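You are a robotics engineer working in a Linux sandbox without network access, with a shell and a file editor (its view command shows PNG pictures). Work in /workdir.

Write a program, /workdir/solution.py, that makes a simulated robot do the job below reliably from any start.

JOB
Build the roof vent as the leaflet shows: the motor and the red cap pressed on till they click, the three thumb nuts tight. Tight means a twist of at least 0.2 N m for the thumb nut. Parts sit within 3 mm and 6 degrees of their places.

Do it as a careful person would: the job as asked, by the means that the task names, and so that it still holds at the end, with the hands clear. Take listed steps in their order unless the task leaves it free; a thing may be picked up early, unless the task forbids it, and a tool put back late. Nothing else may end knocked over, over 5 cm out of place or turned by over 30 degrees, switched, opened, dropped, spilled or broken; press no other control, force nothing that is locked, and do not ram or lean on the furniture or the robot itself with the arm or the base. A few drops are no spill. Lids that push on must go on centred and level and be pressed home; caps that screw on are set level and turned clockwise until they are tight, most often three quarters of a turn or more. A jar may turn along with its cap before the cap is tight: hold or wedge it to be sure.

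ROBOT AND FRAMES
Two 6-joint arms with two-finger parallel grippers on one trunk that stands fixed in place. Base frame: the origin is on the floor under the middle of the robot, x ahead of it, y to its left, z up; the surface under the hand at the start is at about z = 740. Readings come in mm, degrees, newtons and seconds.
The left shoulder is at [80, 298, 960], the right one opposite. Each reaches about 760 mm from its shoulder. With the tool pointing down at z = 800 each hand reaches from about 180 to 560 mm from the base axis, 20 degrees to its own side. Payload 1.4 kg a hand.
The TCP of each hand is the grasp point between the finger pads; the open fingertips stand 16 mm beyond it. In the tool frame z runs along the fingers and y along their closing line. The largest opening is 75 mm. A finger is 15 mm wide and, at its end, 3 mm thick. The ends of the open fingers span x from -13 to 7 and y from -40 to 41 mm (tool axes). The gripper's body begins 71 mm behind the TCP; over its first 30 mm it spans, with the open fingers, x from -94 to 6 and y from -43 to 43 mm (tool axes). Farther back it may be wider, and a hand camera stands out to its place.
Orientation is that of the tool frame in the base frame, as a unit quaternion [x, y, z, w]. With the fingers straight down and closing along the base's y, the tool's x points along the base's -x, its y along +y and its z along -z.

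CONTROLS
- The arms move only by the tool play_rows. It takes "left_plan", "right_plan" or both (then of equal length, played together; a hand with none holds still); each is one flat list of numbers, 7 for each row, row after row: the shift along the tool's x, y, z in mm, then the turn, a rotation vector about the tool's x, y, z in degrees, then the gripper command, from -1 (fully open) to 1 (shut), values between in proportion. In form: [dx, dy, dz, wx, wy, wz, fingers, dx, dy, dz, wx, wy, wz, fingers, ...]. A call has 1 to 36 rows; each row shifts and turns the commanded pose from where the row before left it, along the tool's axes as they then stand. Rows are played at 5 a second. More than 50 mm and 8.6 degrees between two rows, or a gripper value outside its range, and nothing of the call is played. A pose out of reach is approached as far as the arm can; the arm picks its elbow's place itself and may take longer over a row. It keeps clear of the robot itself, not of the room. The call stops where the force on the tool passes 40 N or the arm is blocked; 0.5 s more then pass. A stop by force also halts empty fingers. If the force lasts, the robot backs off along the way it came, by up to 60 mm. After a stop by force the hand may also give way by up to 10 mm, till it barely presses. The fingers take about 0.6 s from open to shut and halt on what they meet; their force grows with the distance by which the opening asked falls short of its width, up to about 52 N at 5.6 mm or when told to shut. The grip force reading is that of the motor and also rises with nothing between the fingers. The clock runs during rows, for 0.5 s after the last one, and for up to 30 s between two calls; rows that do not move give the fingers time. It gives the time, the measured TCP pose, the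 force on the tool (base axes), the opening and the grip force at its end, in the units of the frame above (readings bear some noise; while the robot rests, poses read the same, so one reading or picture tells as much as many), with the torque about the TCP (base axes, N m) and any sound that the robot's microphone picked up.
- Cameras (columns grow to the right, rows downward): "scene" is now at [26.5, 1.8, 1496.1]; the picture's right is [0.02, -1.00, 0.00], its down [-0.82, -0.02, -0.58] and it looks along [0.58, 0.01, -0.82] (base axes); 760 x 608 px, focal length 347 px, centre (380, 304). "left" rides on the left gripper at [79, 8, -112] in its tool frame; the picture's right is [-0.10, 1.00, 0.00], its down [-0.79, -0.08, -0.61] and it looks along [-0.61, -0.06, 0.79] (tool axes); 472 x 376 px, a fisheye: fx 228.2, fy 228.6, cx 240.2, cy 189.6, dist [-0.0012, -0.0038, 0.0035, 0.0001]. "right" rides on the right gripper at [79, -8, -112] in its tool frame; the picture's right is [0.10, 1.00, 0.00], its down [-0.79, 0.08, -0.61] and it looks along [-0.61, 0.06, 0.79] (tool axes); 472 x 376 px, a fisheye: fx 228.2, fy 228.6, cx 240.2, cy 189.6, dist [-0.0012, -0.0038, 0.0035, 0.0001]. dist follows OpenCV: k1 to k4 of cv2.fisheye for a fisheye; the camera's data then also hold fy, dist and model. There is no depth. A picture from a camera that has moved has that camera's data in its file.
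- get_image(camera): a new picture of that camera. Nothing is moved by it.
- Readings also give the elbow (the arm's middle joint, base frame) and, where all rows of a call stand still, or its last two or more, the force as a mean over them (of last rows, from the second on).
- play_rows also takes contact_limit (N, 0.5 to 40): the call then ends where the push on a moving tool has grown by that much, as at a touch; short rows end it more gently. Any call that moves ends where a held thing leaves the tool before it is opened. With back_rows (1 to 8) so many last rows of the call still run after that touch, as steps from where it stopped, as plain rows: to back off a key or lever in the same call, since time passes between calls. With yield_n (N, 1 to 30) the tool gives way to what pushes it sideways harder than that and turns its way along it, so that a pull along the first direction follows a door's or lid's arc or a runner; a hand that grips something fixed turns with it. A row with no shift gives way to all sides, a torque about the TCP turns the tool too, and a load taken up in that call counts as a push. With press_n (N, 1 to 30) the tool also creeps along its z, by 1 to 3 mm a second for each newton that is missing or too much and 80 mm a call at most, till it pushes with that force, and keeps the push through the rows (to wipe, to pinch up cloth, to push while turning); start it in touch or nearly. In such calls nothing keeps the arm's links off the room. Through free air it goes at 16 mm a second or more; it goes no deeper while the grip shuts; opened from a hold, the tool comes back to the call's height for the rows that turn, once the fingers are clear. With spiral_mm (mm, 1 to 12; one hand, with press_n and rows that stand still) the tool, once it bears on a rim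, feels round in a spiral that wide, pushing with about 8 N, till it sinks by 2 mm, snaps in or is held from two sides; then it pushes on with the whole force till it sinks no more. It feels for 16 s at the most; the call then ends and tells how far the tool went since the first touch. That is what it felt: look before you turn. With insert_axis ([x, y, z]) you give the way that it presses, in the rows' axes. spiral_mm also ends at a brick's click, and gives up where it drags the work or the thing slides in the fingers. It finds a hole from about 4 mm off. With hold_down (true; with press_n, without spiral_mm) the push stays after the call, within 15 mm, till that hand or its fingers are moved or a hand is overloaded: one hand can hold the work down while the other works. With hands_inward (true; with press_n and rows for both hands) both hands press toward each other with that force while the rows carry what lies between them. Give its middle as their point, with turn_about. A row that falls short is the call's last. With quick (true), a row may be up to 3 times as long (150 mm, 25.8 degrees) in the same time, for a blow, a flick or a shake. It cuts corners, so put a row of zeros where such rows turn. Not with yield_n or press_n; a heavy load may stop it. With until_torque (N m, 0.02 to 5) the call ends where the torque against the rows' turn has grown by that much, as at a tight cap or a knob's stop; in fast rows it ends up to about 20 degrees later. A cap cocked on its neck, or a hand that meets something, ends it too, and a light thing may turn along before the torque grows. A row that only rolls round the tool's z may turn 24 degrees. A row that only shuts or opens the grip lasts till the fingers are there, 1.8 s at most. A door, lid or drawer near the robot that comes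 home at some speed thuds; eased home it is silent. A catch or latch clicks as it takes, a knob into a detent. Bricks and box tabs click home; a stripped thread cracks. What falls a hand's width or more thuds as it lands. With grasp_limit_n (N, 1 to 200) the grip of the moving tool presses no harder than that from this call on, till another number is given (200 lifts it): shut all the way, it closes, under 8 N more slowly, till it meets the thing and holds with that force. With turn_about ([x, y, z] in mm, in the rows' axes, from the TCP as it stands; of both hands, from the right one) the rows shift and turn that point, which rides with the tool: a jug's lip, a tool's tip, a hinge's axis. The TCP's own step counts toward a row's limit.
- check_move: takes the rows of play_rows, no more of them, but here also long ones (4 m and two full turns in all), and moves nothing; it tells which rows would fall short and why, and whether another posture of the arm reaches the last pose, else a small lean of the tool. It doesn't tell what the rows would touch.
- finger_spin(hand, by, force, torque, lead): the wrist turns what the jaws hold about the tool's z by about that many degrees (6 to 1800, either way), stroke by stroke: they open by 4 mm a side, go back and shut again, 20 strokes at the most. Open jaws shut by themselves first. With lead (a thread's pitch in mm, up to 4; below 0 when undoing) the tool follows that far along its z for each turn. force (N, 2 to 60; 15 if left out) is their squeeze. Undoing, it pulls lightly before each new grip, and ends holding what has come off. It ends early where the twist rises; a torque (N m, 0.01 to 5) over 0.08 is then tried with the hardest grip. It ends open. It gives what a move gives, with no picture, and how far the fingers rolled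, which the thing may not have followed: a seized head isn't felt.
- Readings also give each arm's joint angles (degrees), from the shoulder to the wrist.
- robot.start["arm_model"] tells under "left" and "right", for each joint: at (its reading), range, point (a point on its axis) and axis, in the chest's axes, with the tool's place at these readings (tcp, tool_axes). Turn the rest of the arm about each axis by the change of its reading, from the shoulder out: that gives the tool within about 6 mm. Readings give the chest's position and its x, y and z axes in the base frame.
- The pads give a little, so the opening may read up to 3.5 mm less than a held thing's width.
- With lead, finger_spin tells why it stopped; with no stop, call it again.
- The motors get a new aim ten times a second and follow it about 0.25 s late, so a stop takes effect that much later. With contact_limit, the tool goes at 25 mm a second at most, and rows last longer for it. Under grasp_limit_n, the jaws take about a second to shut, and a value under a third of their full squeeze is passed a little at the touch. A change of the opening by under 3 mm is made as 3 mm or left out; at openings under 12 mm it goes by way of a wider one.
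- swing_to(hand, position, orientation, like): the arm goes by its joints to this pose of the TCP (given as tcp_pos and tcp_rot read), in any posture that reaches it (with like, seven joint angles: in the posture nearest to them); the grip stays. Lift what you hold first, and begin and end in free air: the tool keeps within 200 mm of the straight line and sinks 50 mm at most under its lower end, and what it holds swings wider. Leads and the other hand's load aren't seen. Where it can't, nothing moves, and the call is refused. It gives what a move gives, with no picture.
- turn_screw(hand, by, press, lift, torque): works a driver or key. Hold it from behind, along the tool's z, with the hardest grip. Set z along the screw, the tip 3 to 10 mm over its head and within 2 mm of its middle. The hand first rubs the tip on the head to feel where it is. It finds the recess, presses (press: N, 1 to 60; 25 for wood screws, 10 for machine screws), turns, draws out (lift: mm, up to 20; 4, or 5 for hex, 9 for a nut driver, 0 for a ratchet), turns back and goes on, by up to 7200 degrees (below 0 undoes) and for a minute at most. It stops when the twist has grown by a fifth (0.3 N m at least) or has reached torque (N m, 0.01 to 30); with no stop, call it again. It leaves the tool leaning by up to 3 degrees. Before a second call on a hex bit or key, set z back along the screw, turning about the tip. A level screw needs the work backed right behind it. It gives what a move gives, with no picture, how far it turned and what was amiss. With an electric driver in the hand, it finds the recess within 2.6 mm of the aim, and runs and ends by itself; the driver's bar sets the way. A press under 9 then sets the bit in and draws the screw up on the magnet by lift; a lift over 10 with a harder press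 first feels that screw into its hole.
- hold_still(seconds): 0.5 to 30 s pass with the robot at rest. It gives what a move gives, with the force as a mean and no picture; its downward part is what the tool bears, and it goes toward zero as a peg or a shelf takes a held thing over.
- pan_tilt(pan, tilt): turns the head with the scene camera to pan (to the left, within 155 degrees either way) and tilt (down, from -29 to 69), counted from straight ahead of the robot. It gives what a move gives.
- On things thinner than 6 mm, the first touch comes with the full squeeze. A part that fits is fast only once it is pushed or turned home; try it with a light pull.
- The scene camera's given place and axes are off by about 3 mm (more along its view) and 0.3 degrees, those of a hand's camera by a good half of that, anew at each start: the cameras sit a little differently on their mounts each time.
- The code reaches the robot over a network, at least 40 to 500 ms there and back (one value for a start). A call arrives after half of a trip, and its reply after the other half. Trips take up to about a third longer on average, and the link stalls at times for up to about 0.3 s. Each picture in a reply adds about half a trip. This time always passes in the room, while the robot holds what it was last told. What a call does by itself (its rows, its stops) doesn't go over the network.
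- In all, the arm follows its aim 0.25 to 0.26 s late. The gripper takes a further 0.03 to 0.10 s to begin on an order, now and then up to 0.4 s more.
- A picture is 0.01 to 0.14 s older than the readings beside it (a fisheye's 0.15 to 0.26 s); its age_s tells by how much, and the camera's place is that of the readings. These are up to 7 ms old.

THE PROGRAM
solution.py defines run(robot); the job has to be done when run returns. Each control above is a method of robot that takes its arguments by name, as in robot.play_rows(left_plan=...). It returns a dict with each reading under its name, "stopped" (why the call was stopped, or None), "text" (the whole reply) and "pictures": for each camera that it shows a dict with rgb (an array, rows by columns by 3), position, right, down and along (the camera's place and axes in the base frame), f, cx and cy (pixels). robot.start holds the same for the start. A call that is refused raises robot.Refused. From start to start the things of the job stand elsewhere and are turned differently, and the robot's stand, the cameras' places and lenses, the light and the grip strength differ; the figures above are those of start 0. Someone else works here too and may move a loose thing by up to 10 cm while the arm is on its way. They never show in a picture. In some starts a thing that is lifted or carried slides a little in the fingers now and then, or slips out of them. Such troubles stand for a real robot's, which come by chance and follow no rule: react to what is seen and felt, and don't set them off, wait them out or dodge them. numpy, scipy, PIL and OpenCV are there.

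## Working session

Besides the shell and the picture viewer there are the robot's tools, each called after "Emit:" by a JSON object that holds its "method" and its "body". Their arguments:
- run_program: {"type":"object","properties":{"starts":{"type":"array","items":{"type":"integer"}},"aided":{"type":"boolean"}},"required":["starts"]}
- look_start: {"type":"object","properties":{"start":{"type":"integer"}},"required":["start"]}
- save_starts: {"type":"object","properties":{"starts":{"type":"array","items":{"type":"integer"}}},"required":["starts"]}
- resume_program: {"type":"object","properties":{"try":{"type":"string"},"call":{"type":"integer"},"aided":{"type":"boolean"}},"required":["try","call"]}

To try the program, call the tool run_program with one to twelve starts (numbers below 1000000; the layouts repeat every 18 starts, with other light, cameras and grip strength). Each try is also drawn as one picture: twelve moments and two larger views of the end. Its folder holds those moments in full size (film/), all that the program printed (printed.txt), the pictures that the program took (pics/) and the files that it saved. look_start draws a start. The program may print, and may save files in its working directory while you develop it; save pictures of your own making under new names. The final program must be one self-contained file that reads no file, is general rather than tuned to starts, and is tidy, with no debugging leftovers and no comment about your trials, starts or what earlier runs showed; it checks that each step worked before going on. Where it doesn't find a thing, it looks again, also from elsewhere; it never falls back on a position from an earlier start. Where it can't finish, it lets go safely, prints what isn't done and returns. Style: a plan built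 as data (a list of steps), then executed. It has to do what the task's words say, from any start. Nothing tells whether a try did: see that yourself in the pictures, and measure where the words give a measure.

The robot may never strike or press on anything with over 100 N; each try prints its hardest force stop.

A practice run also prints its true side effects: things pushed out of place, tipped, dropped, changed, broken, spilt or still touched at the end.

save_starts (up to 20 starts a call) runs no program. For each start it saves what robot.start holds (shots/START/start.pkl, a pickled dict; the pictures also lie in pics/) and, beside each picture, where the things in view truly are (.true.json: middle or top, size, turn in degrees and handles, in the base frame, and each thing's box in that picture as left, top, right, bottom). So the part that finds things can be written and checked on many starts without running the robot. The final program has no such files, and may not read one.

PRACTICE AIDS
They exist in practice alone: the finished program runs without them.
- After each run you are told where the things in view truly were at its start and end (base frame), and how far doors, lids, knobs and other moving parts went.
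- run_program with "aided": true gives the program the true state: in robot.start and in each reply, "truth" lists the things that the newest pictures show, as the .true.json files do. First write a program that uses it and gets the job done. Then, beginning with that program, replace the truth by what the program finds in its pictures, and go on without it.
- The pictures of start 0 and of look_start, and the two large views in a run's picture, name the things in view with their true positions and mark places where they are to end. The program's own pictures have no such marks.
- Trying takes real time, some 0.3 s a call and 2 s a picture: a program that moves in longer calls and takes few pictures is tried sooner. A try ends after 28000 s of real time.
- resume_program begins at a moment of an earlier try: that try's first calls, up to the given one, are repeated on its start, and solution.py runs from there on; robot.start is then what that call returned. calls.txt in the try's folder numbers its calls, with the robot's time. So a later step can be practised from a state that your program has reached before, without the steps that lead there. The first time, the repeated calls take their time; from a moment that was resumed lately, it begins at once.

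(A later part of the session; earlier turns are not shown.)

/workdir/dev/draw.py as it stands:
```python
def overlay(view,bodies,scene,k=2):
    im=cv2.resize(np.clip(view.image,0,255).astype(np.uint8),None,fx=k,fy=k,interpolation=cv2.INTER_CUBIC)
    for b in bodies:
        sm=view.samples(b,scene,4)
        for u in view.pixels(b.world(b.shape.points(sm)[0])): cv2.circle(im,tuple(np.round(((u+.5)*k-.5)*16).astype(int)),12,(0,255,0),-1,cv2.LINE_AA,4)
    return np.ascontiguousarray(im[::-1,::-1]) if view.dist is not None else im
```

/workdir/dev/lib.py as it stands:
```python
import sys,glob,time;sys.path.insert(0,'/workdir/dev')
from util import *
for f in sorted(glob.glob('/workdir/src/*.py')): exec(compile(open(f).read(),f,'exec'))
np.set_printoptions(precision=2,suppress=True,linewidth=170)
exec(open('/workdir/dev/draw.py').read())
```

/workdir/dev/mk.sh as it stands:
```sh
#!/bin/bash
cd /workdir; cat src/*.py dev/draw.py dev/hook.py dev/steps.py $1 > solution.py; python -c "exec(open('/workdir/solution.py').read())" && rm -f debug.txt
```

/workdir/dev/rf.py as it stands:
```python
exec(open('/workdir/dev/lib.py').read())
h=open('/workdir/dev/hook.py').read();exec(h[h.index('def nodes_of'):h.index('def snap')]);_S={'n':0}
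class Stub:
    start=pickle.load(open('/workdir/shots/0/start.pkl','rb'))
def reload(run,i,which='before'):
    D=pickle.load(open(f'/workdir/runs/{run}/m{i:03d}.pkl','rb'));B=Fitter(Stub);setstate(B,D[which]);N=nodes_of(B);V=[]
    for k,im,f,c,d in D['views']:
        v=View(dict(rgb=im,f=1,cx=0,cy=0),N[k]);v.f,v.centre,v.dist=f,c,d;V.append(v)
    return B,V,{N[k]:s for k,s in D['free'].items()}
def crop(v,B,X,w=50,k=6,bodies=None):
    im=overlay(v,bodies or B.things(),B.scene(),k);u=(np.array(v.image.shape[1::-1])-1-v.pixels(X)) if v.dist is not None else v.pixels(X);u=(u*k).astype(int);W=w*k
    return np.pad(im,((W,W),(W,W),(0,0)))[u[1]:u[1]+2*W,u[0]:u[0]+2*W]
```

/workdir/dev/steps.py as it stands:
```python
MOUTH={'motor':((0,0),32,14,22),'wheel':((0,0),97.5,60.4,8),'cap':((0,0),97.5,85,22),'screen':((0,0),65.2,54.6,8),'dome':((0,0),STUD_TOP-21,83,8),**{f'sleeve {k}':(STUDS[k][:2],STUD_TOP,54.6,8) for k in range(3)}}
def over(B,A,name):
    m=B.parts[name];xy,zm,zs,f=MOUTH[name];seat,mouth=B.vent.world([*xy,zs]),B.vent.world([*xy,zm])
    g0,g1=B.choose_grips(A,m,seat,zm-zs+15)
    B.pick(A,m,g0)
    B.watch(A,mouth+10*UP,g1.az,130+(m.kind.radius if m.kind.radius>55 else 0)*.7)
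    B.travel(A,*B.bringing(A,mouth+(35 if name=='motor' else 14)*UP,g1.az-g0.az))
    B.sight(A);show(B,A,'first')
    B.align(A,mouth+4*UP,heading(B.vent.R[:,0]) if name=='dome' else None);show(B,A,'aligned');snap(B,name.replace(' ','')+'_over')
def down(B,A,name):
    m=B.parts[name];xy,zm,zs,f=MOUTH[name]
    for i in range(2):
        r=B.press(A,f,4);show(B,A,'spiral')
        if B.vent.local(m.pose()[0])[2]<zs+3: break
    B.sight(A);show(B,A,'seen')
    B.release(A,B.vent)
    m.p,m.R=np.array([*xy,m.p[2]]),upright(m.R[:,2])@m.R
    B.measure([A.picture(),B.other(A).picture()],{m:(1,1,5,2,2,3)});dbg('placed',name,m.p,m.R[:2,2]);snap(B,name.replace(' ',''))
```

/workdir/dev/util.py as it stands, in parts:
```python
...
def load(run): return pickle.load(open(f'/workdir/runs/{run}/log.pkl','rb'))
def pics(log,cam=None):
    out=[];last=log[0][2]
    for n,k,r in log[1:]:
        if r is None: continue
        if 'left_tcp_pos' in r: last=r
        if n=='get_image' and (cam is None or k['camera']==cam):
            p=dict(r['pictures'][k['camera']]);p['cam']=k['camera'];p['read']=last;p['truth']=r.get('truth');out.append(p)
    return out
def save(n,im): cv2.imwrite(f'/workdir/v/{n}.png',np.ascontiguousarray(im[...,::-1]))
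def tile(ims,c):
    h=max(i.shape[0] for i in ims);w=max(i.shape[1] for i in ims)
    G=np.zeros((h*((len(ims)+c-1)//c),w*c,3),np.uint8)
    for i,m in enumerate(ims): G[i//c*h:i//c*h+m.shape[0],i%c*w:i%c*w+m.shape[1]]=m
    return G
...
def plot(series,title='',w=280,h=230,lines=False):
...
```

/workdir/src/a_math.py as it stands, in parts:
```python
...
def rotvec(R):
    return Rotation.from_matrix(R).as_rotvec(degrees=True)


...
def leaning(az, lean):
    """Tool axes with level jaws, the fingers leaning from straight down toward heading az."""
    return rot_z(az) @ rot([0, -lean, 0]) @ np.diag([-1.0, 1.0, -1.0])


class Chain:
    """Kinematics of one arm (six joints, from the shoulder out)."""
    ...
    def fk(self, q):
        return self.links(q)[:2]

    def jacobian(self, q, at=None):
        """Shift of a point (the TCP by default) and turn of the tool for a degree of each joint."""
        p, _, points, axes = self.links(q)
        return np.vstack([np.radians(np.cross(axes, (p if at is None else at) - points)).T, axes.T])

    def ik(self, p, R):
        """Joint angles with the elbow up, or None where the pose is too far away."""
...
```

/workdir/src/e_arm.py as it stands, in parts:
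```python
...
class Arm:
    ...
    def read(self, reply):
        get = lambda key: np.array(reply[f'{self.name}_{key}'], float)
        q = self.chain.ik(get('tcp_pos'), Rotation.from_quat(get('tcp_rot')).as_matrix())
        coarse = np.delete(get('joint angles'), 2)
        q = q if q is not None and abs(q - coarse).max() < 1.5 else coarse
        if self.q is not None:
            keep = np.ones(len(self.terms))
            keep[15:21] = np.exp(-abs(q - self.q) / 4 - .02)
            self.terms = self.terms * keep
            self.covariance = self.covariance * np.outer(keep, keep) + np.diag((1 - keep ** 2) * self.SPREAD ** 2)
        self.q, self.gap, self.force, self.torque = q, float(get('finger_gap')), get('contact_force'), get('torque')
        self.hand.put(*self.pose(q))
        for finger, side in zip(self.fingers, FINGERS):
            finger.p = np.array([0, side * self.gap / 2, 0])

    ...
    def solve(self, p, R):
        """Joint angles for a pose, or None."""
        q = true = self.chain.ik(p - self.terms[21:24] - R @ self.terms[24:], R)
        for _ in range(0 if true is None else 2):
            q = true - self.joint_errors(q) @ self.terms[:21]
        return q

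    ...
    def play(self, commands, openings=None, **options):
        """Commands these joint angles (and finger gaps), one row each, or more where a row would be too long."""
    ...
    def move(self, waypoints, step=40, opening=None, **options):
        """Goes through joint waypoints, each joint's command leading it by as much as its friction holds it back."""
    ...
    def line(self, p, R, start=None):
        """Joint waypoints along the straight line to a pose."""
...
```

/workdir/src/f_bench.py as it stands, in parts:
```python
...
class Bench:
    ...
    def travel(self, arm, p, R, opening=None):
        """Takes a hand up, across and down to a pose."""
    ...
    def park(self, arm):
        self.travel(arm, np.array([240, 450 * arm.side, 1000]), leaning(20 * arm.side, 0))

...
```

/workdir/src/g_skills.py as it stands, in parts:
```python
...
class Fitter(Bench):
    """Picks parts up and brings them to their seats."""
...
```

```bash
cd /workdir && cat > dev/lg.sh <<'E'
#!/bin/bash
# lg.sh [run] : the log without pulses
r=${1:-$(ls /workdir/runs | tail -1)}; grep -v '  pulse' /workdir/runs/$r/debug.txt | sed -E "s/; the commanded pose is now the measured one//g; s/, 'stopped in row[^]]*//; s/ +/ /g; s/\[ /[/g; s/ \]/]/g; s/\. / /g; s/\.\]/]/g"
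E
chmod +x dev/lg.sh; dev/lg.sh
```

```text
[49] !! None ['the left tool went since the first touch: [10.5, -6.1, 0.2]']
[49] spiral foot [22 -13.6 33.2] ax [-0.12 0.07] F [1.5 -1.1 8.3] T [0.23 0.18 0.02] tau [0.1 -4.94 -3.41 -1.29 0.08 -0.05] lag [-0.1 -1.3 -3.1 9.4 0 0]
[50] !! stopped in row 3 (left hand): it sank and bears again, or is held from two sides ['the left tool went since the first touch: [18.8, -10.1, -4.3]']
[50] spiral foot [48.3 -27.6 32.2] ax [-0.28 0.16] F [-6.2 2.8 5.8] T [0.02 -0.18 0.14] tau [0.32 -2.75 -0.49 -0.05 0.09 0.01] lag [0 -0 0 -0 0 0]
[52] M1 l[0.1 0.8 0.7][0.1 -0.1 -0.1] r[0.1 0.1 0][0 -0 -0] motor[0.1 -0.3 -2.2][0.6 -2.4 -0.6] 0.43/47 vent 0.57/459
[52] seen foot [46.6 -26.1 34.1] ax [-0.31 0.19] F [-6.2 2.8 5.8] T [0.02 -0.18 0.14] tau [0.32 -2.75 -0.49 -0.05 0.09 0.01] lag [0 -0 0 -0 0 0]
[53] jaws (48,) gap 45.8 grip 0.0 F [-6 3 4]
[54] move l to [616 -8 849] err [-3.9 1.7 -15.2] dq [-0 -4 -1 5 -0 -0] eq [0.1 1.2 0.4 -0.1 0.1 -0] F [-1 1 -1] gap 48.1
[56] M2 l[-0.3 -0.3 -0.7][-0 0.1 -0.1] r[0.1 0.1 0][0 -0 0] motor[-0.5 0.1 0.7][-0.7 -0.6 -0.2] 0.33/77 vent 0.65/591
[56] placed motor [-0.48 0.1 34.79] [-0.01 0.01]
[56] SNAP motor t 120.5
[56] grips [(-47, 35, 1), (-29, 35, 1)]
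[57] move l to [620 204 807] err [-1 2.6 -5.8] dq [-24 3 -12 35 -23 -36] eq [0.1 0.7 -0.2 0.2 1.2 0.8] F [-3 0 -0] gap 75.0
[58] M3 l[1.5 0.1 1.4][0.2 -0.3 0.1] vent 0.83/181
[59] move l to [630 198 769] err [1.8 -1.1 -1.1] dq [0 6 -3 -3 -1 -0] eq [0.1 0.6 -0.8 0.2 -0.1 -0.5] F [2 0 1] gap 56.1
[60] M4 l[0.7 0.1 0.5][0 -0.1 0.1] vent 0.79/153
[60] trim True 0 [-0.6 -0.2 1.8] [0 -0.2 -0.4]
[61] jaws (0, 40, 7) gap 27.5 grip 34.8 F [-3 1 0]
[62] move l to [633 198 793] err [-9.3 1.1 -18.6] dq [-0 -2 -1 4 -0 -0] eq [0 1.8 -0.1 1 0 0.1] F [1 -0 -2] gap 27.3
[63] move r to [480 -71 941] err [-0.3 0.3 -5.1] dq [11 -14 10 -6 23 28] eq [0.1 0.8 -0.3 0.3 0.1 0.1] F [0 -0 1] gap 75.0
[64] move l to [580 9 880] err [-4.1 -1.4 -13.9] dq [23 -6 -10 7 22 35] eq [0.2 1.7 -0.6 0.8 -0.3 0.1] F [4 -2 0] gap 27.1
[66] M5 l[-1 -1 -0.8][0.1 0 -0.2] r[-1.2 -0.9 -2.1][-0.3 0.3 -0] wheel[0.8 0.3 -0.1][-2.3 -0.7 -2.8] 0.54/212 vent 0.88/712
[66] first foot [-7 -1.6 95.8] ax [0.02 -0.01] F [3.8 -1.8 0.1] T [0.02 0.01 0.03] tau [-0.26 -0.43 -0.98 -0.93 0.09 0.01] lag [-0.2 -1.7 0.6 -0.8 0.3 -0.1]
[74] trim False 8 [-0.9 0.5 -2] [1.3 -0.7 2.2]
[76] M6 l[1.2 2 0.4][-0 -0 0.2] r[0.1 0.1 0.1][-0 -0 0] wheel[0 -0 0.1][-0.4 0.3 -0.1] 0.55/219 vent 0.88/691
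[78] trim True 2 [0.6 0.1 -1.2] [0.4 -0.2 1.6]
[80] M7 l[0.1 -0.2 0.3][-0 -0.1 -0.1] r[-0 0.1 0][-0 -0 -0] wheel[0.1 0 -0.2][-0.1 0 -0] 0.55/215 vent 0.87/692
[80] aligned foot [0.5 0.1 100.7] ax [-0.01 -0.01] F [-4.2 1.4 -0.4] T [-0.04 -0.05 -0.01] tau [0.56 0.55 1.07 0.93 -0.16 0.02] lag [0.1 0.1 -0.3 0.3 0.1 0.2]
[80] SNAP wheel_over t 158.3
[81] !! None ['the left tool went since the first touch: [0.9, 0.5, -4.3]']
[81] spiral foot [7.4 -6 72.8] ax [-0.16 0.05] F [2.3 -0.2 10.3] T [-0.01 -0.13 0.02] tau [-0.62 -6.36 -4.58 -1.95 0.31 -0.05] lag [-0.9 6.6 -23.8 26.8 -2.5 -0.6]
[82] !! stopped in row 4 (left hand): it sank and bears again, or is held from two sides ['the left tool went since the first touch: [-4.0, 0.6, -5.9]']
[82] spiral foot [9.8 -5.6 70.4] ax [-0.33 0.09] F [-5 2.3 4.4] T [-0.06 -0.13 0.02] tau [0.32 -2.04 -0.21 0.06 0.08 0] lag [-0 0 -0 0 0 -0]
[84] M8 l[0.6 1.5 0.1][0.1 -0 0.1] r[-0 0 0][0 -0 0] wheel[-1.2 0 0.5][-1.7 -3.5 -0.1] 0.56/181 vent 0.77/636
[84] seen foot [11.5 -4.4 71.1] ax [-0.39 0.09] F [-5 2.3 4.4] T [-0.06 -0.13 0.02] tau [0.32 -2.04 -0.21 0.06 0.08 0] lag [-0 0 -0 0 0 -0]
[85] jaws (45.6,) gap 46.2 grip 0.2 F [-0 1 -0]
[86] move l to [583 8 872] err [-3.5 1.7 -13.3] dq [-0 -4 -2 6 -0 -0] eq [0.1 1.2 -0.2 1 0.1 0] F [0 -1 -1] gap 46.2
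[88] M9 l[-0.6 -0.4 -0.7][-0 0.1 -0.1] r[0.1 0.1 -0][0 -0 0] wheel[-0.2 0.2 -0.2][-1.7 0.3 -2.5] 0.10/38 vent 0.80/676
[88] placed wheel [-0.19 0.16 70.96] [0.01 0.03]
[88] SNAP wheel t 188.3
[88] grips [(7, 35, 1), (-41, 35, 1)]
[89] move l to [400 339 811] err [-3.4 -0.6 -6.4] dq [-37 -35 57 -5 -9 -3] eq [0.2 1.2 -0.2 0.5 0.3 -0.1] F [1 -0 -1] gap 75.0
[90] M10 l[0.1 -1.6 0][-0.3 -0 -0.2] cap[0.1 -0.3 -0.1][0 -0 0] 1.00/28 vent 0.82/143
[91] move l to [412 342 773] err [-5.2 -1.9 -4.4] dq [-1 9 -1 -10 -0 -0] eq [0.3 0.6 -0.4 1.7 0.1 0.2] F [-1 0 3] gap 43.0
[92] M11 l[0.1 0 0.3][0 -0 0] cap[-0.2 -0 0][0 0 0] 0.94/31 vent 0.83/131
[94] trim True 2 [-1.1 -0.3 -1.1] [0.6 0.4 0.2]
[95] jaws (0, 40, 7) gap 17.8 grip 36.2 F [-1 0 1]
[96] move l to [412 341 794] err [-0.8 0.2 -1.2] dq [-0 -5 -1 7 -0 -0] eq [-0 0.3 -0.3 0.5 -0 -0] F [-1 0 1] gap 17.8
[97] move r to [476 -63 943] err [-1 -0.8 -6.4] dq [2 -1 1 -1 4 5] eq [-0.1 0.7 -0 0.3 -0.2 -0.4] F [-0 -0 -1] gap 75.0
[98] move l to [581 11 869] err [-4.1 -4.3 -3.8] dq [34 42 -92 50 -8 -11] eq [0.5 -0.1 1 -0.6 -0.2 0.2] F [-2 -1 -1] gap 17.8
[100] M12 l[-0.5 -1 -0.3][0 0 -0] r[-0 -0.1 -0.5][-0.1 -0 0] cap[0.5 -0.4 -0.2][-0.2 -0.3 0.1] 0.86/19 vent 0.85/723
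[100] first foot [-4.9 -4.3 107.1] ax [-0 -0] F [-1.6 -0.6 -0.7] T [-0.01 0 0.01] tau [0.78 0.5 0.49 0.31 -0.22 0.08] lag [-0.5 0.1 -1 0.6 0.2 -0.2]
[108] trim False 8 [0.1 -0.9 1] [1.2 -0.8 2.9]
[110] M13 l[1.2 2.3 0.3][0.2 -0.1 0.3] r[0.1 0.1 0][0 -0 0] cap[0 0 0.3][0 -0.9 -0] 1.00/23 vent 0.85/727
[111] trim True 1 [0.3 0.4 0.9] [0.3 -1.1 1.2]
[113] M14 l[0.2 -0.1 0][-0.1 0 0.1] r[0.1 0.1 0][0 -0 0] cap[-0.1 0.3 0][0 -0.8 -0] 1.00/23 vent 0.85/729
[113] aligned foot [0.7 0.5 102.5] ax [-0.03 0] F [-0.1 1 0.4] T [0 0 -0.06] tau [-0.43 -0.17 -0 0.09 0.1 -0.08] lag [-0 0.1 -0.2 0.1 -0.1 0.1]
[113] SNAP cap_over t 229.0
[114] !! None ['the left tool went since the first touch: [1.0, 0.4, -2.0]']
[114] spiral foot [4.7 -4.2 68.3] ax [-0.06 -0] F [-5.6 5.7 9.9] T [-0.04 0.03 -0.02] tau [-1.23 -4.74 -1.46 0.67 0.32 -0.07] lag [-0.7 -1.5 -5.6 8.5 -1.9 -0.8]
[116] M15 l[1.4 2.8 1.8][0.2 -0.1 0.1] r[0 0 0][0 -0 0] cap[0 0 0][0 0 0] 0.00/0 vent 0.61/544
[116] seen foot [6.2 -1.3 70.1] ax [-0.06 -0] F [-5.6 5.7 9.9] T [-0.04 0.03 -0.02] tau [-1.23 -4.74 -1.46 0.67 0.32 -0.07] lag [-0.7 -1.5 -5.6 8.5 -1.9 -0.8]
[117] jaws (33.2,) gap 33.0 grip 0.6 F [-7 6 18]
[118] move l to [589 2 853] err [-0.5 -0.8 -34.9] dq [-0 -2 -5 6 -0 -0] eq [0.6 1.7 4.8 -6.6 1.9 0.1] F [-8 7 18] gap 33.0
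[120] M16 l[0.5 1.6 1.3][0.2 -0.1 0.1] r[-0 0.1 0][-0 -0 0] cap[0 0 0][0 0 0] 0.00/0 vent 0.59/521
[120] placed cap [0 0 70.13] [-0 -0]
[120] SNAP cap t 255.9
[120] grips [(9, 40, -1), (-41, 40, -1)]
[121] move l to [648 453 821] err [-46 -458.1 -12.5] dq [-46 -5 11 -9 -7 1] eq [46.6 6.9 -10.1 2.8 8 -1.1] F [-3 3 12] gap 75.0
[122] M17 l[0.1 0.3 -0.1][0.1 -0.1 0] vent 0.82/386
[124] move l to [659 453 784] err [-42.9 -450.8 29.9] dq [-46 -0 6 -5 -8 1] eq [43.9 6.7 -21.4 16.7 4.2 0.7] F [-15 -1 15] gap 44.5
[125] M18 l[-0.5 -0.1 0.9][-0.3 0.2 -0.1] vent 0.28/140
[133] trim False 8 [-50.1 -466.1 36.4] [2.2 -2.6 -41]
[134] jaws (0, 40, 7) gap 30.9 grip 40.6 F [-5 6 10]
[134] Traceback (most recent call last):
 File "solution.py", line 1083, in run
 try: f(R)
 ~^^^
 File "solution.py", line 1114, in run
 for n in ('wheel','cap','screen'): over(B,L,n);down(B,L,n)
 ~~~~^^^^^^^
 File "solution.py", line 1096, in over
 B.pick(A,m,g0)
 ~~~~~~^^^^^^^^
 File "solution.py", line 960, in pick
 raise Trouble(f'the jaws missed the {kind.name}')
<run_path>.Trouble: the jaws missed the fly screen

[134] END robot t 278.8 real 348 cpu 18
```

```bash
cd /workdir && grep -E 'pulse|trim|^\[[0-9]+\] M' runs/011_start0/debug.txt | sed -E 's/ +/ /g; s/\[ /[/g; s/0\. /0 /g' | sed -n '5,36p' | cut -c1-110; cat > dev/t9.py <<'E'
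exec(open('/workdir/dev/rf.py').read())
pl=[]
for run,i in (('005_start0',10),('004_start1',3),('004_start4',3),('004_start6',3)):
    d=pics(load(run))[i];im=d['rgb'].astype(float)[::-1,::-1]
    # inner edge of the left finger, rows with a bright, even background
    X=[];Y=[]
    for r in range(120,215):
        row=im[r,150:200,1];k=np.argmax(np.diff(row))
        if k<7 or k>42: continue
        lo,hi=row[k-6:k-3].mean(),row[k+4:k+7].mean()
        if hi-lo<110 or row[k+4:k+7].std()>5: continue
        t=(row[k-4:k+6]-lo)/(hi-lo);c=k+5.5-t.sum()
        X+=list(np.arange(k-4,k+6)-c);Y+=list(t)
    X,Y=np.array(X),np.array(Y);print(run,len(X))
    if len(X): pl.append(plot([(X,Y),(-X,1-Y)],run,450,350))
save('a',tile(pl,4))
E
python dev/t9.py
```

```text
[60] trim True 0 [-0.6 -0.2 1.8] [0 -0.2 -0.4]
[66] M5 l[-1. -1. -0.8][0.1 0 -0.2] r[-1.2 -0.9 -2.1][-0.3 0.3 -0 ] wheel[0.8 0.3 -0.1][-2.3 -0.7 -2.8] 0.54/2
[67] pulse [0 -0.4 0 -0.96 1.42 0 ] [0.02 0.01 0.06 -1.32 1.36 -0.05]
[68] pulse [0 -0.42 0 0.26 0.21 0.25] [0.07 -0.16 0.33 -0 0.15 0.17]
[69] pulse [0 -0.4 0 0 0.3 0.23] [0.02 0.15 -0.34 0.27 0.29 0.19]
[70] pulse [0 -0.39 0 0 0 0 ] [0.08 0.04 -0.08 0.04 0.05 0.07]
[71] pulse [0 -0.38 0 0 0.32 0.23] [0.02 -0.16 0.27 -0.19 0.21 0.18]
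[72] pulse [0 -0.35 0 0 0.21 0.23] [0.05 -0.17 -0.03 0.15 0.34 0.17]
[73] pulse [0 -0.24 0 0 0 0.08] [0.01 -0.07 0.14 -0.11 -0.07 0.14]
[74] pulse [0 -0.24 0 0 0.2 0.25] [0.04 -0.07 0.16 -0.1 0.37 0.3 ]
[74] trim False 8 [-0.9 0.5 -2. ] [1.3 -0.7 2.2]
[76] M6 l[1.2 2. 0.4][-0 -0 0.2] r[0.1 0.1 0.1][-0 -0 0.] wheel[0 -0 0.1][-0.4 0.3 -0.1] 0.55/219 vent 0.88/69
[77] pulse [0 -0.18 0 0 0 1.5 ] [-0.02 0.06 -0.25 0.21 -0.03 1.48]
[78] pulse [0 0 0 -0.18 0 0.64] [-0.05 -0.1 0.29 -0.52 -0.14 0.45]
[78] trim True 2 [0.6 0.1 -1.2] [0.4 -0.2 1.6]
[80] M7 l[0.1 -0.2 0.3][-0 -0.1 -0.1] r[-0 0.1 0 ][-0 -0 -0.] wheel[0.1 0 -0.2][-0.1 0 -0 ] 0.55/215 vent 0.87
[84] M8 l[0.6 1.5 0.1][0.1 -0 0.1] r[-0 0 0.][0 -0 0.] wheel[-1.2 0 0.5][-1.7 -3.5 -0.1] 0.56/181 vent 0.77/63
[88] M9 l[-0.6 -0.4 -0.7][-0 0.1 -0.1] r[0.1 0.1 -0 ][0 -0 0.] wheel[-0.2 0.2 -0.2][-1.7 0.3 -2.5] 0.10/38 ven
[90] M10 l[0.1 -1.6 0 ][-0.3 -0 -0.2] cap[0.1 -0.3 -0.1][0 -0 0.] 1.00/28 vent 0.82/143
[92] M11 l[0.1 0 0.3][0 -0 0.] cap[-0.2 -0 0 ][0 0 0.] 0.94/31 vent 0.83/131
[93] pulse [0 0 0 -1.5 0.42 0 ] [0.12 -0.05 0.03 -1.29 0.49 -0.04]
[94] pulse [0 0.41 0 -0.8 0.17 0 ] [-0 0.6 0.07 -0.82 0.11 -0.03]
[94] trim True 2 [-1.1 -0.3 -1.1] [0.6 0.4 0.2]
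[100] M12 l[-0.5 -1. -0.3][0 0 -0.] r[-0 -0.1 -0.5][-0.1 -0 0 ] cap[0.5 -0.4 -0.2][-0.2 -0.3 0.1] 0.86/19 vent
[101] pulse [0 0.53 0 -0.6 1.5 0 ] [0.11 0.31 -0.53 -0.64 1.39 -0.03]
[102] pulse [0 0.59 0 0.29 0.91 0.34] [0.03 0.29 0.51 0.44 0.74 0.31]
[103] pulse [0 0 0 -0.51 0.38 0.37] [0.02 0.15 -0.33 -0.78 0.19 0.4 ]
[104] pulse [0 0 0 0.51 0.34 0.35] [0.03 0 0.04 0.34 0.29 0.35]
[105] pulse [0 0 0 0 0.26 0.45] [0.01 0.06 -0.12 0.09 0.29 0.56]
[106] pulse [0 0 0 0 0 0.08] [0 -0.02 0.03 -0.03 0.03 0.11]
[107] pulse [0 0 0 0 0 0.09] [0.03 0.02 -0.05 0.03 0.09 0.26]
[108] pulse [0 0 0 0 0 -0.08] [-0 0.01 -0.03 0.01 -0.14 -0.07]
005_start0 390
004_start1 330
004_start4 380
004_start6 410
```

View /workdir/v/a.png

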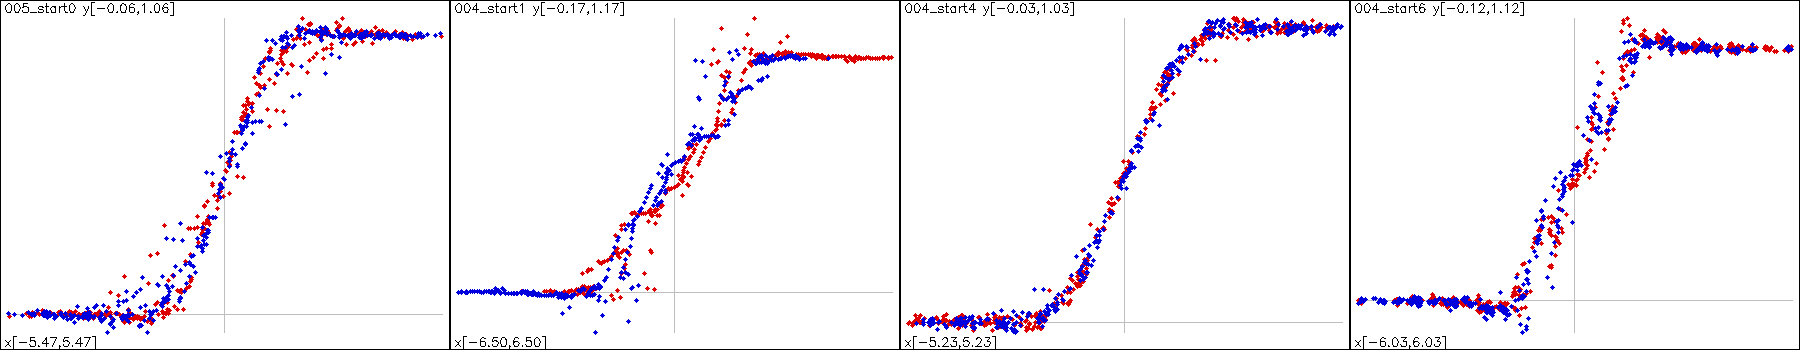

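```bash
cd /workdir && cat > dev/t10.py <<'E'
exec(open('/workdir/dev/lib.py').read())
L=pickle.load(open('runs/008_start0/calls.pkl','rb'))
for h,sd in(('left',1),('right',-1)):
    ch=Chain(sd);E=[];D=[]
    for n,name,k,r in L:
        if h+'_tcp_pos' in r:
            q=np.delete(r[h+'_joint angles'],2);p,R=np.array(r[h+'_tcp_pos']),Rotation.from_quat(r[h+'_tcp_rot']).as_matrix();p1,R1=ch.fk(q)
            E.append(np.r_[p-p1,rotvec(R@R1.T)]);D.append(ch.ik(p,R)-q)
    print(h,np.mean(E,0),np.std(E,0),'\n',np.mean(D,0),np.std(D,0))
for n,name,k,r in L[30:45]:
    if 'right_tcp_pos' in r: print(r['right_tcp_pos'],r['right_tcp_rot'],r['right_joint angles'],r['right_elbow'])
E
python dev/t10.py
```

```text
left [-0.03  0.04 -0.04 -0.03  0.01  0.01] [0.23 0.26 0.29 0.05 0.05 0.06] 
 [-0.02  0.02 -0.02  0.01 -0.02 -0.  ] [0.04 0.05 0.09 0.09 0.06 0.05]
right [ 0.    0.1   0.1   0.02 -0.01  0.03] [0.17 0.13 0.2  0.05 0.05 0.04] 
 [ 0.01 -0.   -0.02  0.02 -0.03 -0.02] [0.02 0.04 0.06 0.07 0.04 0.05]
[511.6, -110.2, 898.9] [-0.441, 0.806, 0.209, 0.334] [15.0, 28.0, 0.0, 96.3, 19.4, 58.8, -31.8] [198.9, -263.0, 1193.2]
[511.9, -110.1, 899.3] [-0.441, 0.806, 0.209, 0.335] [15.0, 28.0, 0.0, 96.2, 19.4, 58.8, -31.9] [198.9, -263.0, 1193.2]
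[512.1, -110.1, 899.6] [-0.441, 0.806, 0.208, 0.335] [15.0, 28.0, 0.0, 96.2, 19.4, 58.8, -31.9] [198.9, -263.0, 1193.2]
[512.2, -110.1, 899.7] [-0.441, 0.806, 0.208, 0.335] [15.0, 28.0, 0.0, 96.1, 19.4, 58.8, -31.9] [198.9, -263.0, 1193.2]
[512.2, -110.1, 899.7] [-0.441, 0.806, 0.208, 0.335] [15.0, 28.0, 0.0, 96.1, 19.4, 58.8, -31.9] [198.9, -263.0, 1193.2]
[512.2, -110.0, 899.8] [-0.441, 0.806, 0.209, 0.336] [15.0, 28.0, 0.0, 96.1, 19.4, 58.8, -31.9] [198.9, -263.0, 1193.2]
[512.3, -110.0, 899.9] [-0.441, 0.806, 0.209, 0.336] [15.0, 28.0, 0.0, 96.1, 19.4, 58.8, -31.9] [198.9, -263.0, 1193.2]
[512.4, -110.0, 899.9] [-0.441, 0.806, 0.209, 0.336] [15.0, 28.0, 0.0, 96.1, 19.4, 58.8, -31.9] [198.9, -263.0, 1193.2]
[512.4, -110.0, 900.0] [-0.442, 0.805, 0.208, 0.336] [15.0, 28.0, 0.0, 96.1, 19.4, 58.8, -31.9] [198.9, -263.0, 1193.2]
[512.4, -110.0, 900.1] [-0.442, 0.805, 0.208, 0.336] [15.0, 28.0, 0.0, 96.1, 19.4, 58.8, -31.9] [198.9, -263.0, 1193.2]
[512.5, -109.9, 900.1] [-0.442, 0.805, 0.208, 0.336] [15.0, 28.0, 0.0, 96.1, 19.4, 58.8, -31.9] [198.9, -263.0, 1193.2]
```

```bash
cd /workdir && python - <<'E'
s=open('src/e_arm.py').read()
old=s[s.index("        q = self.chain.ik(get('tcp_pos')"):s.index("        if self.q is not None:")]
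new='''        q = np.delete(get('joint angles'), 2)
        p, R = self.chain.fk(q)
        miss = np.r_[get('tcp_pos') - p, rotvec(Rotation.from_quat(get('tcp_rot')).as_matrix() @ R.T)]
        J = self.chain.jacobian(q)
        q = q + np.linalg.solve(J.T @ J + 3 * np.eye(6), J.T @ miss)
'''
s=s.replace(old,new)
open('src/e_arm.py','w').write(s)
E
cat > dev/x3.py <<'E'
@guarded
def run(robot):
    B=Fitter(robot);L,R=B.arms;rng=np.random.default_rng(int(abs(L.q[1]*1000)));P=[];M=[]
    B.park(R)
    for A,p,az,lean in ((L,[450,280,880],0,35),(L,[580,0,900],-28,38),(L,[650,0,900],-25,55),(R,[540,-200,900],10,35)):
        if A is R: B.park(L)
        p=np.array(p,float);Rm=leaning(az,lean);B.travel(A,p,Rm);q0=A.solve(p,Rm)
        for i in range(22):
            q=A.q;sg=np.where(abs(q0-q)>.8,np.sign(q0-q),rng.choice([-1,1],6))*(rng.random(6)<.6)
            kick=sg*(np.array([.8,2.3,1.5,1.9,1.5,1.2])+rng.random(6)*[.8,2,1.4,1.8,1.3,1.2])
            A.play([q+kick,q+.25*sg],quick=True);P.append((A.name,q,kick,A.q-q))
        for i in range(8):
            d=rng.normal(size=3)*[8,8,0]+[0,0,(30,-30,15,-15)[i%4]];q=A.q;w=A.line(A.hand.p+d,Rm);ld=A.lead=np.array([.4,1.6,1.45,1.5,1.0,1.0])
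            A.move(w,(15,8)[i//4]);M.append((A.name,q,w[-1],A.q,ld))
    pickle.dump((P,M),open('fr.pkl','wb'))
E
dev/mk.sh dev/x3.py
```

```text
(no output)
```

Emit:
{"method": "run_program", "body": {"starts": [0,1,2,4]}}

```text
start 0: the program ran to its end; ended at 204 s after 126 calls; force stops 0; side effects: none; picture: runs/012_start0/film.png
truly, at the start (base frame, mm): fan wheel middle [627.0, 190.0, 752.0], turned -73.0 degrees; fly screen middle [667.0, 397.0, 764.0], turned -61.0 degrees; vent dome middle [559.0, -236.0, 768.0], turned -93.0 degrees; spacer sleeve middle [479.0, 293.0, 777.0], turned -80.0 degrees; spacer sleeve middle [488.0, 244.0, 777.0], turned -80.0 degrees; spacer sleeve middle [496.0, 195.0, 777.0], turned -80.0 degrees; fan motor middle [467.0, 344.0, 786.0], turned -80.0 degrees; shaft cap middle [411.0, 334.0, 761.0], turned -80.0 degrees; thumb nut middle [424.0, 284.0, 759.0], turned -80.0 degrees; thumb nut middle [432.0, 235.0, 759.0], turned -80.0 degrees; thumb nut middle [441.0, 185.0, 759.0], turned -80.0 degrees; parts board middle [456.0, 264.0, 752.0], turned -80.0 degrees
truly, at the end (base frame, mm): fan wheel middle [627.0, 190.0, 752.0], turned -73.0 degrees; fly screen middle [667.0, 397.0, 764.0], turned -61.0 degrees; vent dome middle [559.0, -236.0, 768.0], turned -93.0 degrees; spacer sleeve middle [479.0, 293.0, 777.0], turned -80.0 degrees; spacer sleeve middle [488.0, 244.0, 777.0], turned -80.0 degrees; spacer sleeve middle [496.0, 195.0, 777.0], turned -80.0 degrees; fan motor middle [467.0, 344.0, 786.0], turned -80.0 degrees; shaft cap middle [411.0, 334.0, 761.0], turned -80.0 degrees; thumb nut middle [424.0, 284.0, 759.0], turned -80.0 degrees; thumb nut middle [432.0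, 235.0, 759.0], turned -80.0 degrees; thumb nut middle [441.0, 185.0, 759.0], turned -80.0 degrees; leaflet middle [864.0, -22.0, 873.0], turned -77.0 degrees; parts board middle [456.0, 264.0, 752.0], turned -80.0 degrees

start 1: the program ran to its end; ended at 187 s after 126 calls; force stops 0; side effects: none; picture: runs/012_start1/film.png
truly, at the start (base frame, mm): fan wheel middle [665.0, 218.0, 752.0], turned -97.0 degrees; fly screen middle [686.0, 395.0, 764.0], turned -65.0 degrees; vent dome middle [583.0, -308.0, 768.0], turned -98.0 degrees; spacer sleeve middle [525.0, 264.0, 777.0], turned -93.0 degrees; spacer sleeve middle [523.0, 214.0, 777.0], turned -93.0 degrees; spacer sleeve middle [520.0, 164.0, 777.0], turned -93.0 degrees; fan motor middle [524.0, 316.0, 786.0], turned -93.0 degrees; shaft cap middle [468.0, 319.0, 761.0], turned -93.0 degrees; thumb nut middle [469.0, 267.0, 759.0], turned -93.0 degrees; thumb nut middle [467.0, 217.0, 759.0], turned -93.0 degrees; thumb nut middle [464.0, 167.0, 759.0], turned -93.0 degrees
truly, at the end (base frame, mm): fan wheel middle [665.0, 218.0, 752.0], turned -97.0 degrees; fly screen middle [686.0, 395.0, 764.0], turned -65.0 degrees; vent dome middle [583.0, -308.0, 768.0], turned -98.0 degrees; spacer sleeve middle [525.0, 264.0, 777.0], turned -93.0 degrees; spacer sleeve middle [523.0, 214.0, 777.0], turned -93.0 degrees; spacer sleeve middle [520.0, 164.0, 777.0], turned -93.0 degrees; fan motor middle [524.0, 316.0, 786.0], turned -93.0 degrees; shaft cap middle [468.0, 319.0, 761.0], turned -93.0 degrees; thumb nut middle [469.0, 267.0, 759.0], turned -93.0 degrees; thumb nut middle [467.0, 217.0, 759.0], turned -93.0 degrees; thumb nut middle [464.0, 167.0, 759.0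], turned -93.0 degrees; parts board middle [496.0, 240.0, 752.0], turned -93.0 degrees

start 2: the program ran to its end; ended at 201 s after 126 calls; force stops 0; side effects: none; picture: runs/012_start2/film.png
truly, at the start (base frame, mm): fan wheel middle [639.0, 223.0, 752.0], turned -90.0 degrees; fly screen middle [631.0, 372.0, 764.0], turned -77.0 degrees; vent dome middle [504.0, -244.0, 768.0], turned -72.0 degrees; spacer sleeve middle [509.0, 304.0, 777.0], turned -92.0 degrees; spacer sleeve middle [507.0, 254.0, 777.0], turned -92.0 degrees; spacer sleeve middle [506.0, 204.0, 777.0], turned -92.0 degrees; fan motor middle [507.0, 356.0, 786.0], turned -92.0 degrees; shaft cap middle [451.0, 358.0, 761.0], turned -92.0 degrees; thumb nut middle [453.0, 306.0, 759.0], turned -92.0 degrees; thumb nut middle [452.0, 256.0, 759.0], turned -92.0 degrees; thumb nut middle [450.0, 206.0, 759.0], turned -92.0 degrees; parts board middle [480.0, 280.0, 752.0], turned -92.0 degrees
truly, at the end (base frame, mm): fan wheel middle [639.0, 223.0, 752.0], turned -90.0 degrees; fly screen middle [631.0, 372.0, 764.0], turned -77.0 degrees; vent dome middle [504.0, -244.0, 768.0], turned -72.0 degrees; spacer sleeve middle [509.0, 304.0, 777.0], turned -92.0 degrees; spacer sleeve middle [507.0, 254.0, 777.0], turned -92.0 degrees; spacer sleeve middle [506.0, 204.0, 777.0], turned -92.0 degrees; fan motor middle [507.0, 356.0, 786.0], turned -92.0 degrees; shaft cap middle [451.0, 358.0, 761.0], turned -92.0 degrees; thumb nut middle [453.0, 306.0, 759.0], turned -92.0 degrees; thumb nut middle [452.0, 256.0, 759.0], turned -92.0 degrees; thumb nut middle [450.0, 206.0, 759.0], turned -92.0 degrees; leaflet middle [831.0, -33.0, 873.0], turned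 -90.0 degrees; parts board middle [480.0, 280.0, 752.0], turned -92.0 degrees

start 4: the program ran to its end; ended at 205 s after 126 calls; force stops 0; side effects: none; picture: runs/012_start4/film.png
truly, at the start (base frame, mm): fan wheel middle [561.0, 177.0, 752.0], turned -113.0 degrees; fly screen middle [577.0, 393.0, 764.0], turned -60.0 degrees; vent dome middle [548.0, -307.0, 768.0], turned -63.0 degrees; spacer sleeve middle [441.0, 290.0, 777.0], turned -91.0 degrees; spacer sleeve middle [440.0, 240.0, 777.0], turned -91.0 degrees; spacer sleeve middle [439.0, 190.0, 777.0], turned -91.0 degrees; fan motor middle [438.0, 343.0, 786.0], turned -91.0 degrees; shaft cap middle [382.0, 344.0, 761.0], turned -91.0 degrees; thumb nut middle [385.0, 292.0, 759.0], turned -91.0 degrees; thumb nut middle [384.0, 242.0, 759.0], turned -91.0 degrees; thumb nut middle [383.0, 192.0, 759.0], turned -91.0 degrees; parts board middle [413.0, 266.0, 752.0], turned -91.0 degrees
truly, at the end (base frame, mm): fan wheel middle [561.0, 177.0, 752.0], turned -113.0 degrees; fly screen middle [577.0, 393.0, 764.0], turned -60.0 degrees; vent dome middle [548.0, -307.0, 768.0], turned -63.0 degrees; spacer sleeve middle [441.0, 290.0, 777.0], turned -91.0 degrees; spacer sleeve middle [440.0, 240.0, 777.0], turned -91.0 degrees; spacer sleeve middle [439.0, 190.0, 777.0], turned -91.0 degrees; fan motor middle [438.0, 343.0, 786.0], turned -91.0 degrees; shaft cap middle [382.0, 344.0, 761.0], turned -91.0 degrees; thumb nut middle [385.0, 292.0, 759.0], turned -91.0 degrees; thumb nut middle [384.0, 242.0, 759.0], turned -91.0 degrees; thumb nut middle [383.0, 192.0, 759.0], turned -91.0 degrees; leaflet middle [850.0, -38.0, 873.0], turned -86.0 degrees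; parts board middle [413.0, 266.0, 752.0], turned -91.0 degrees
```

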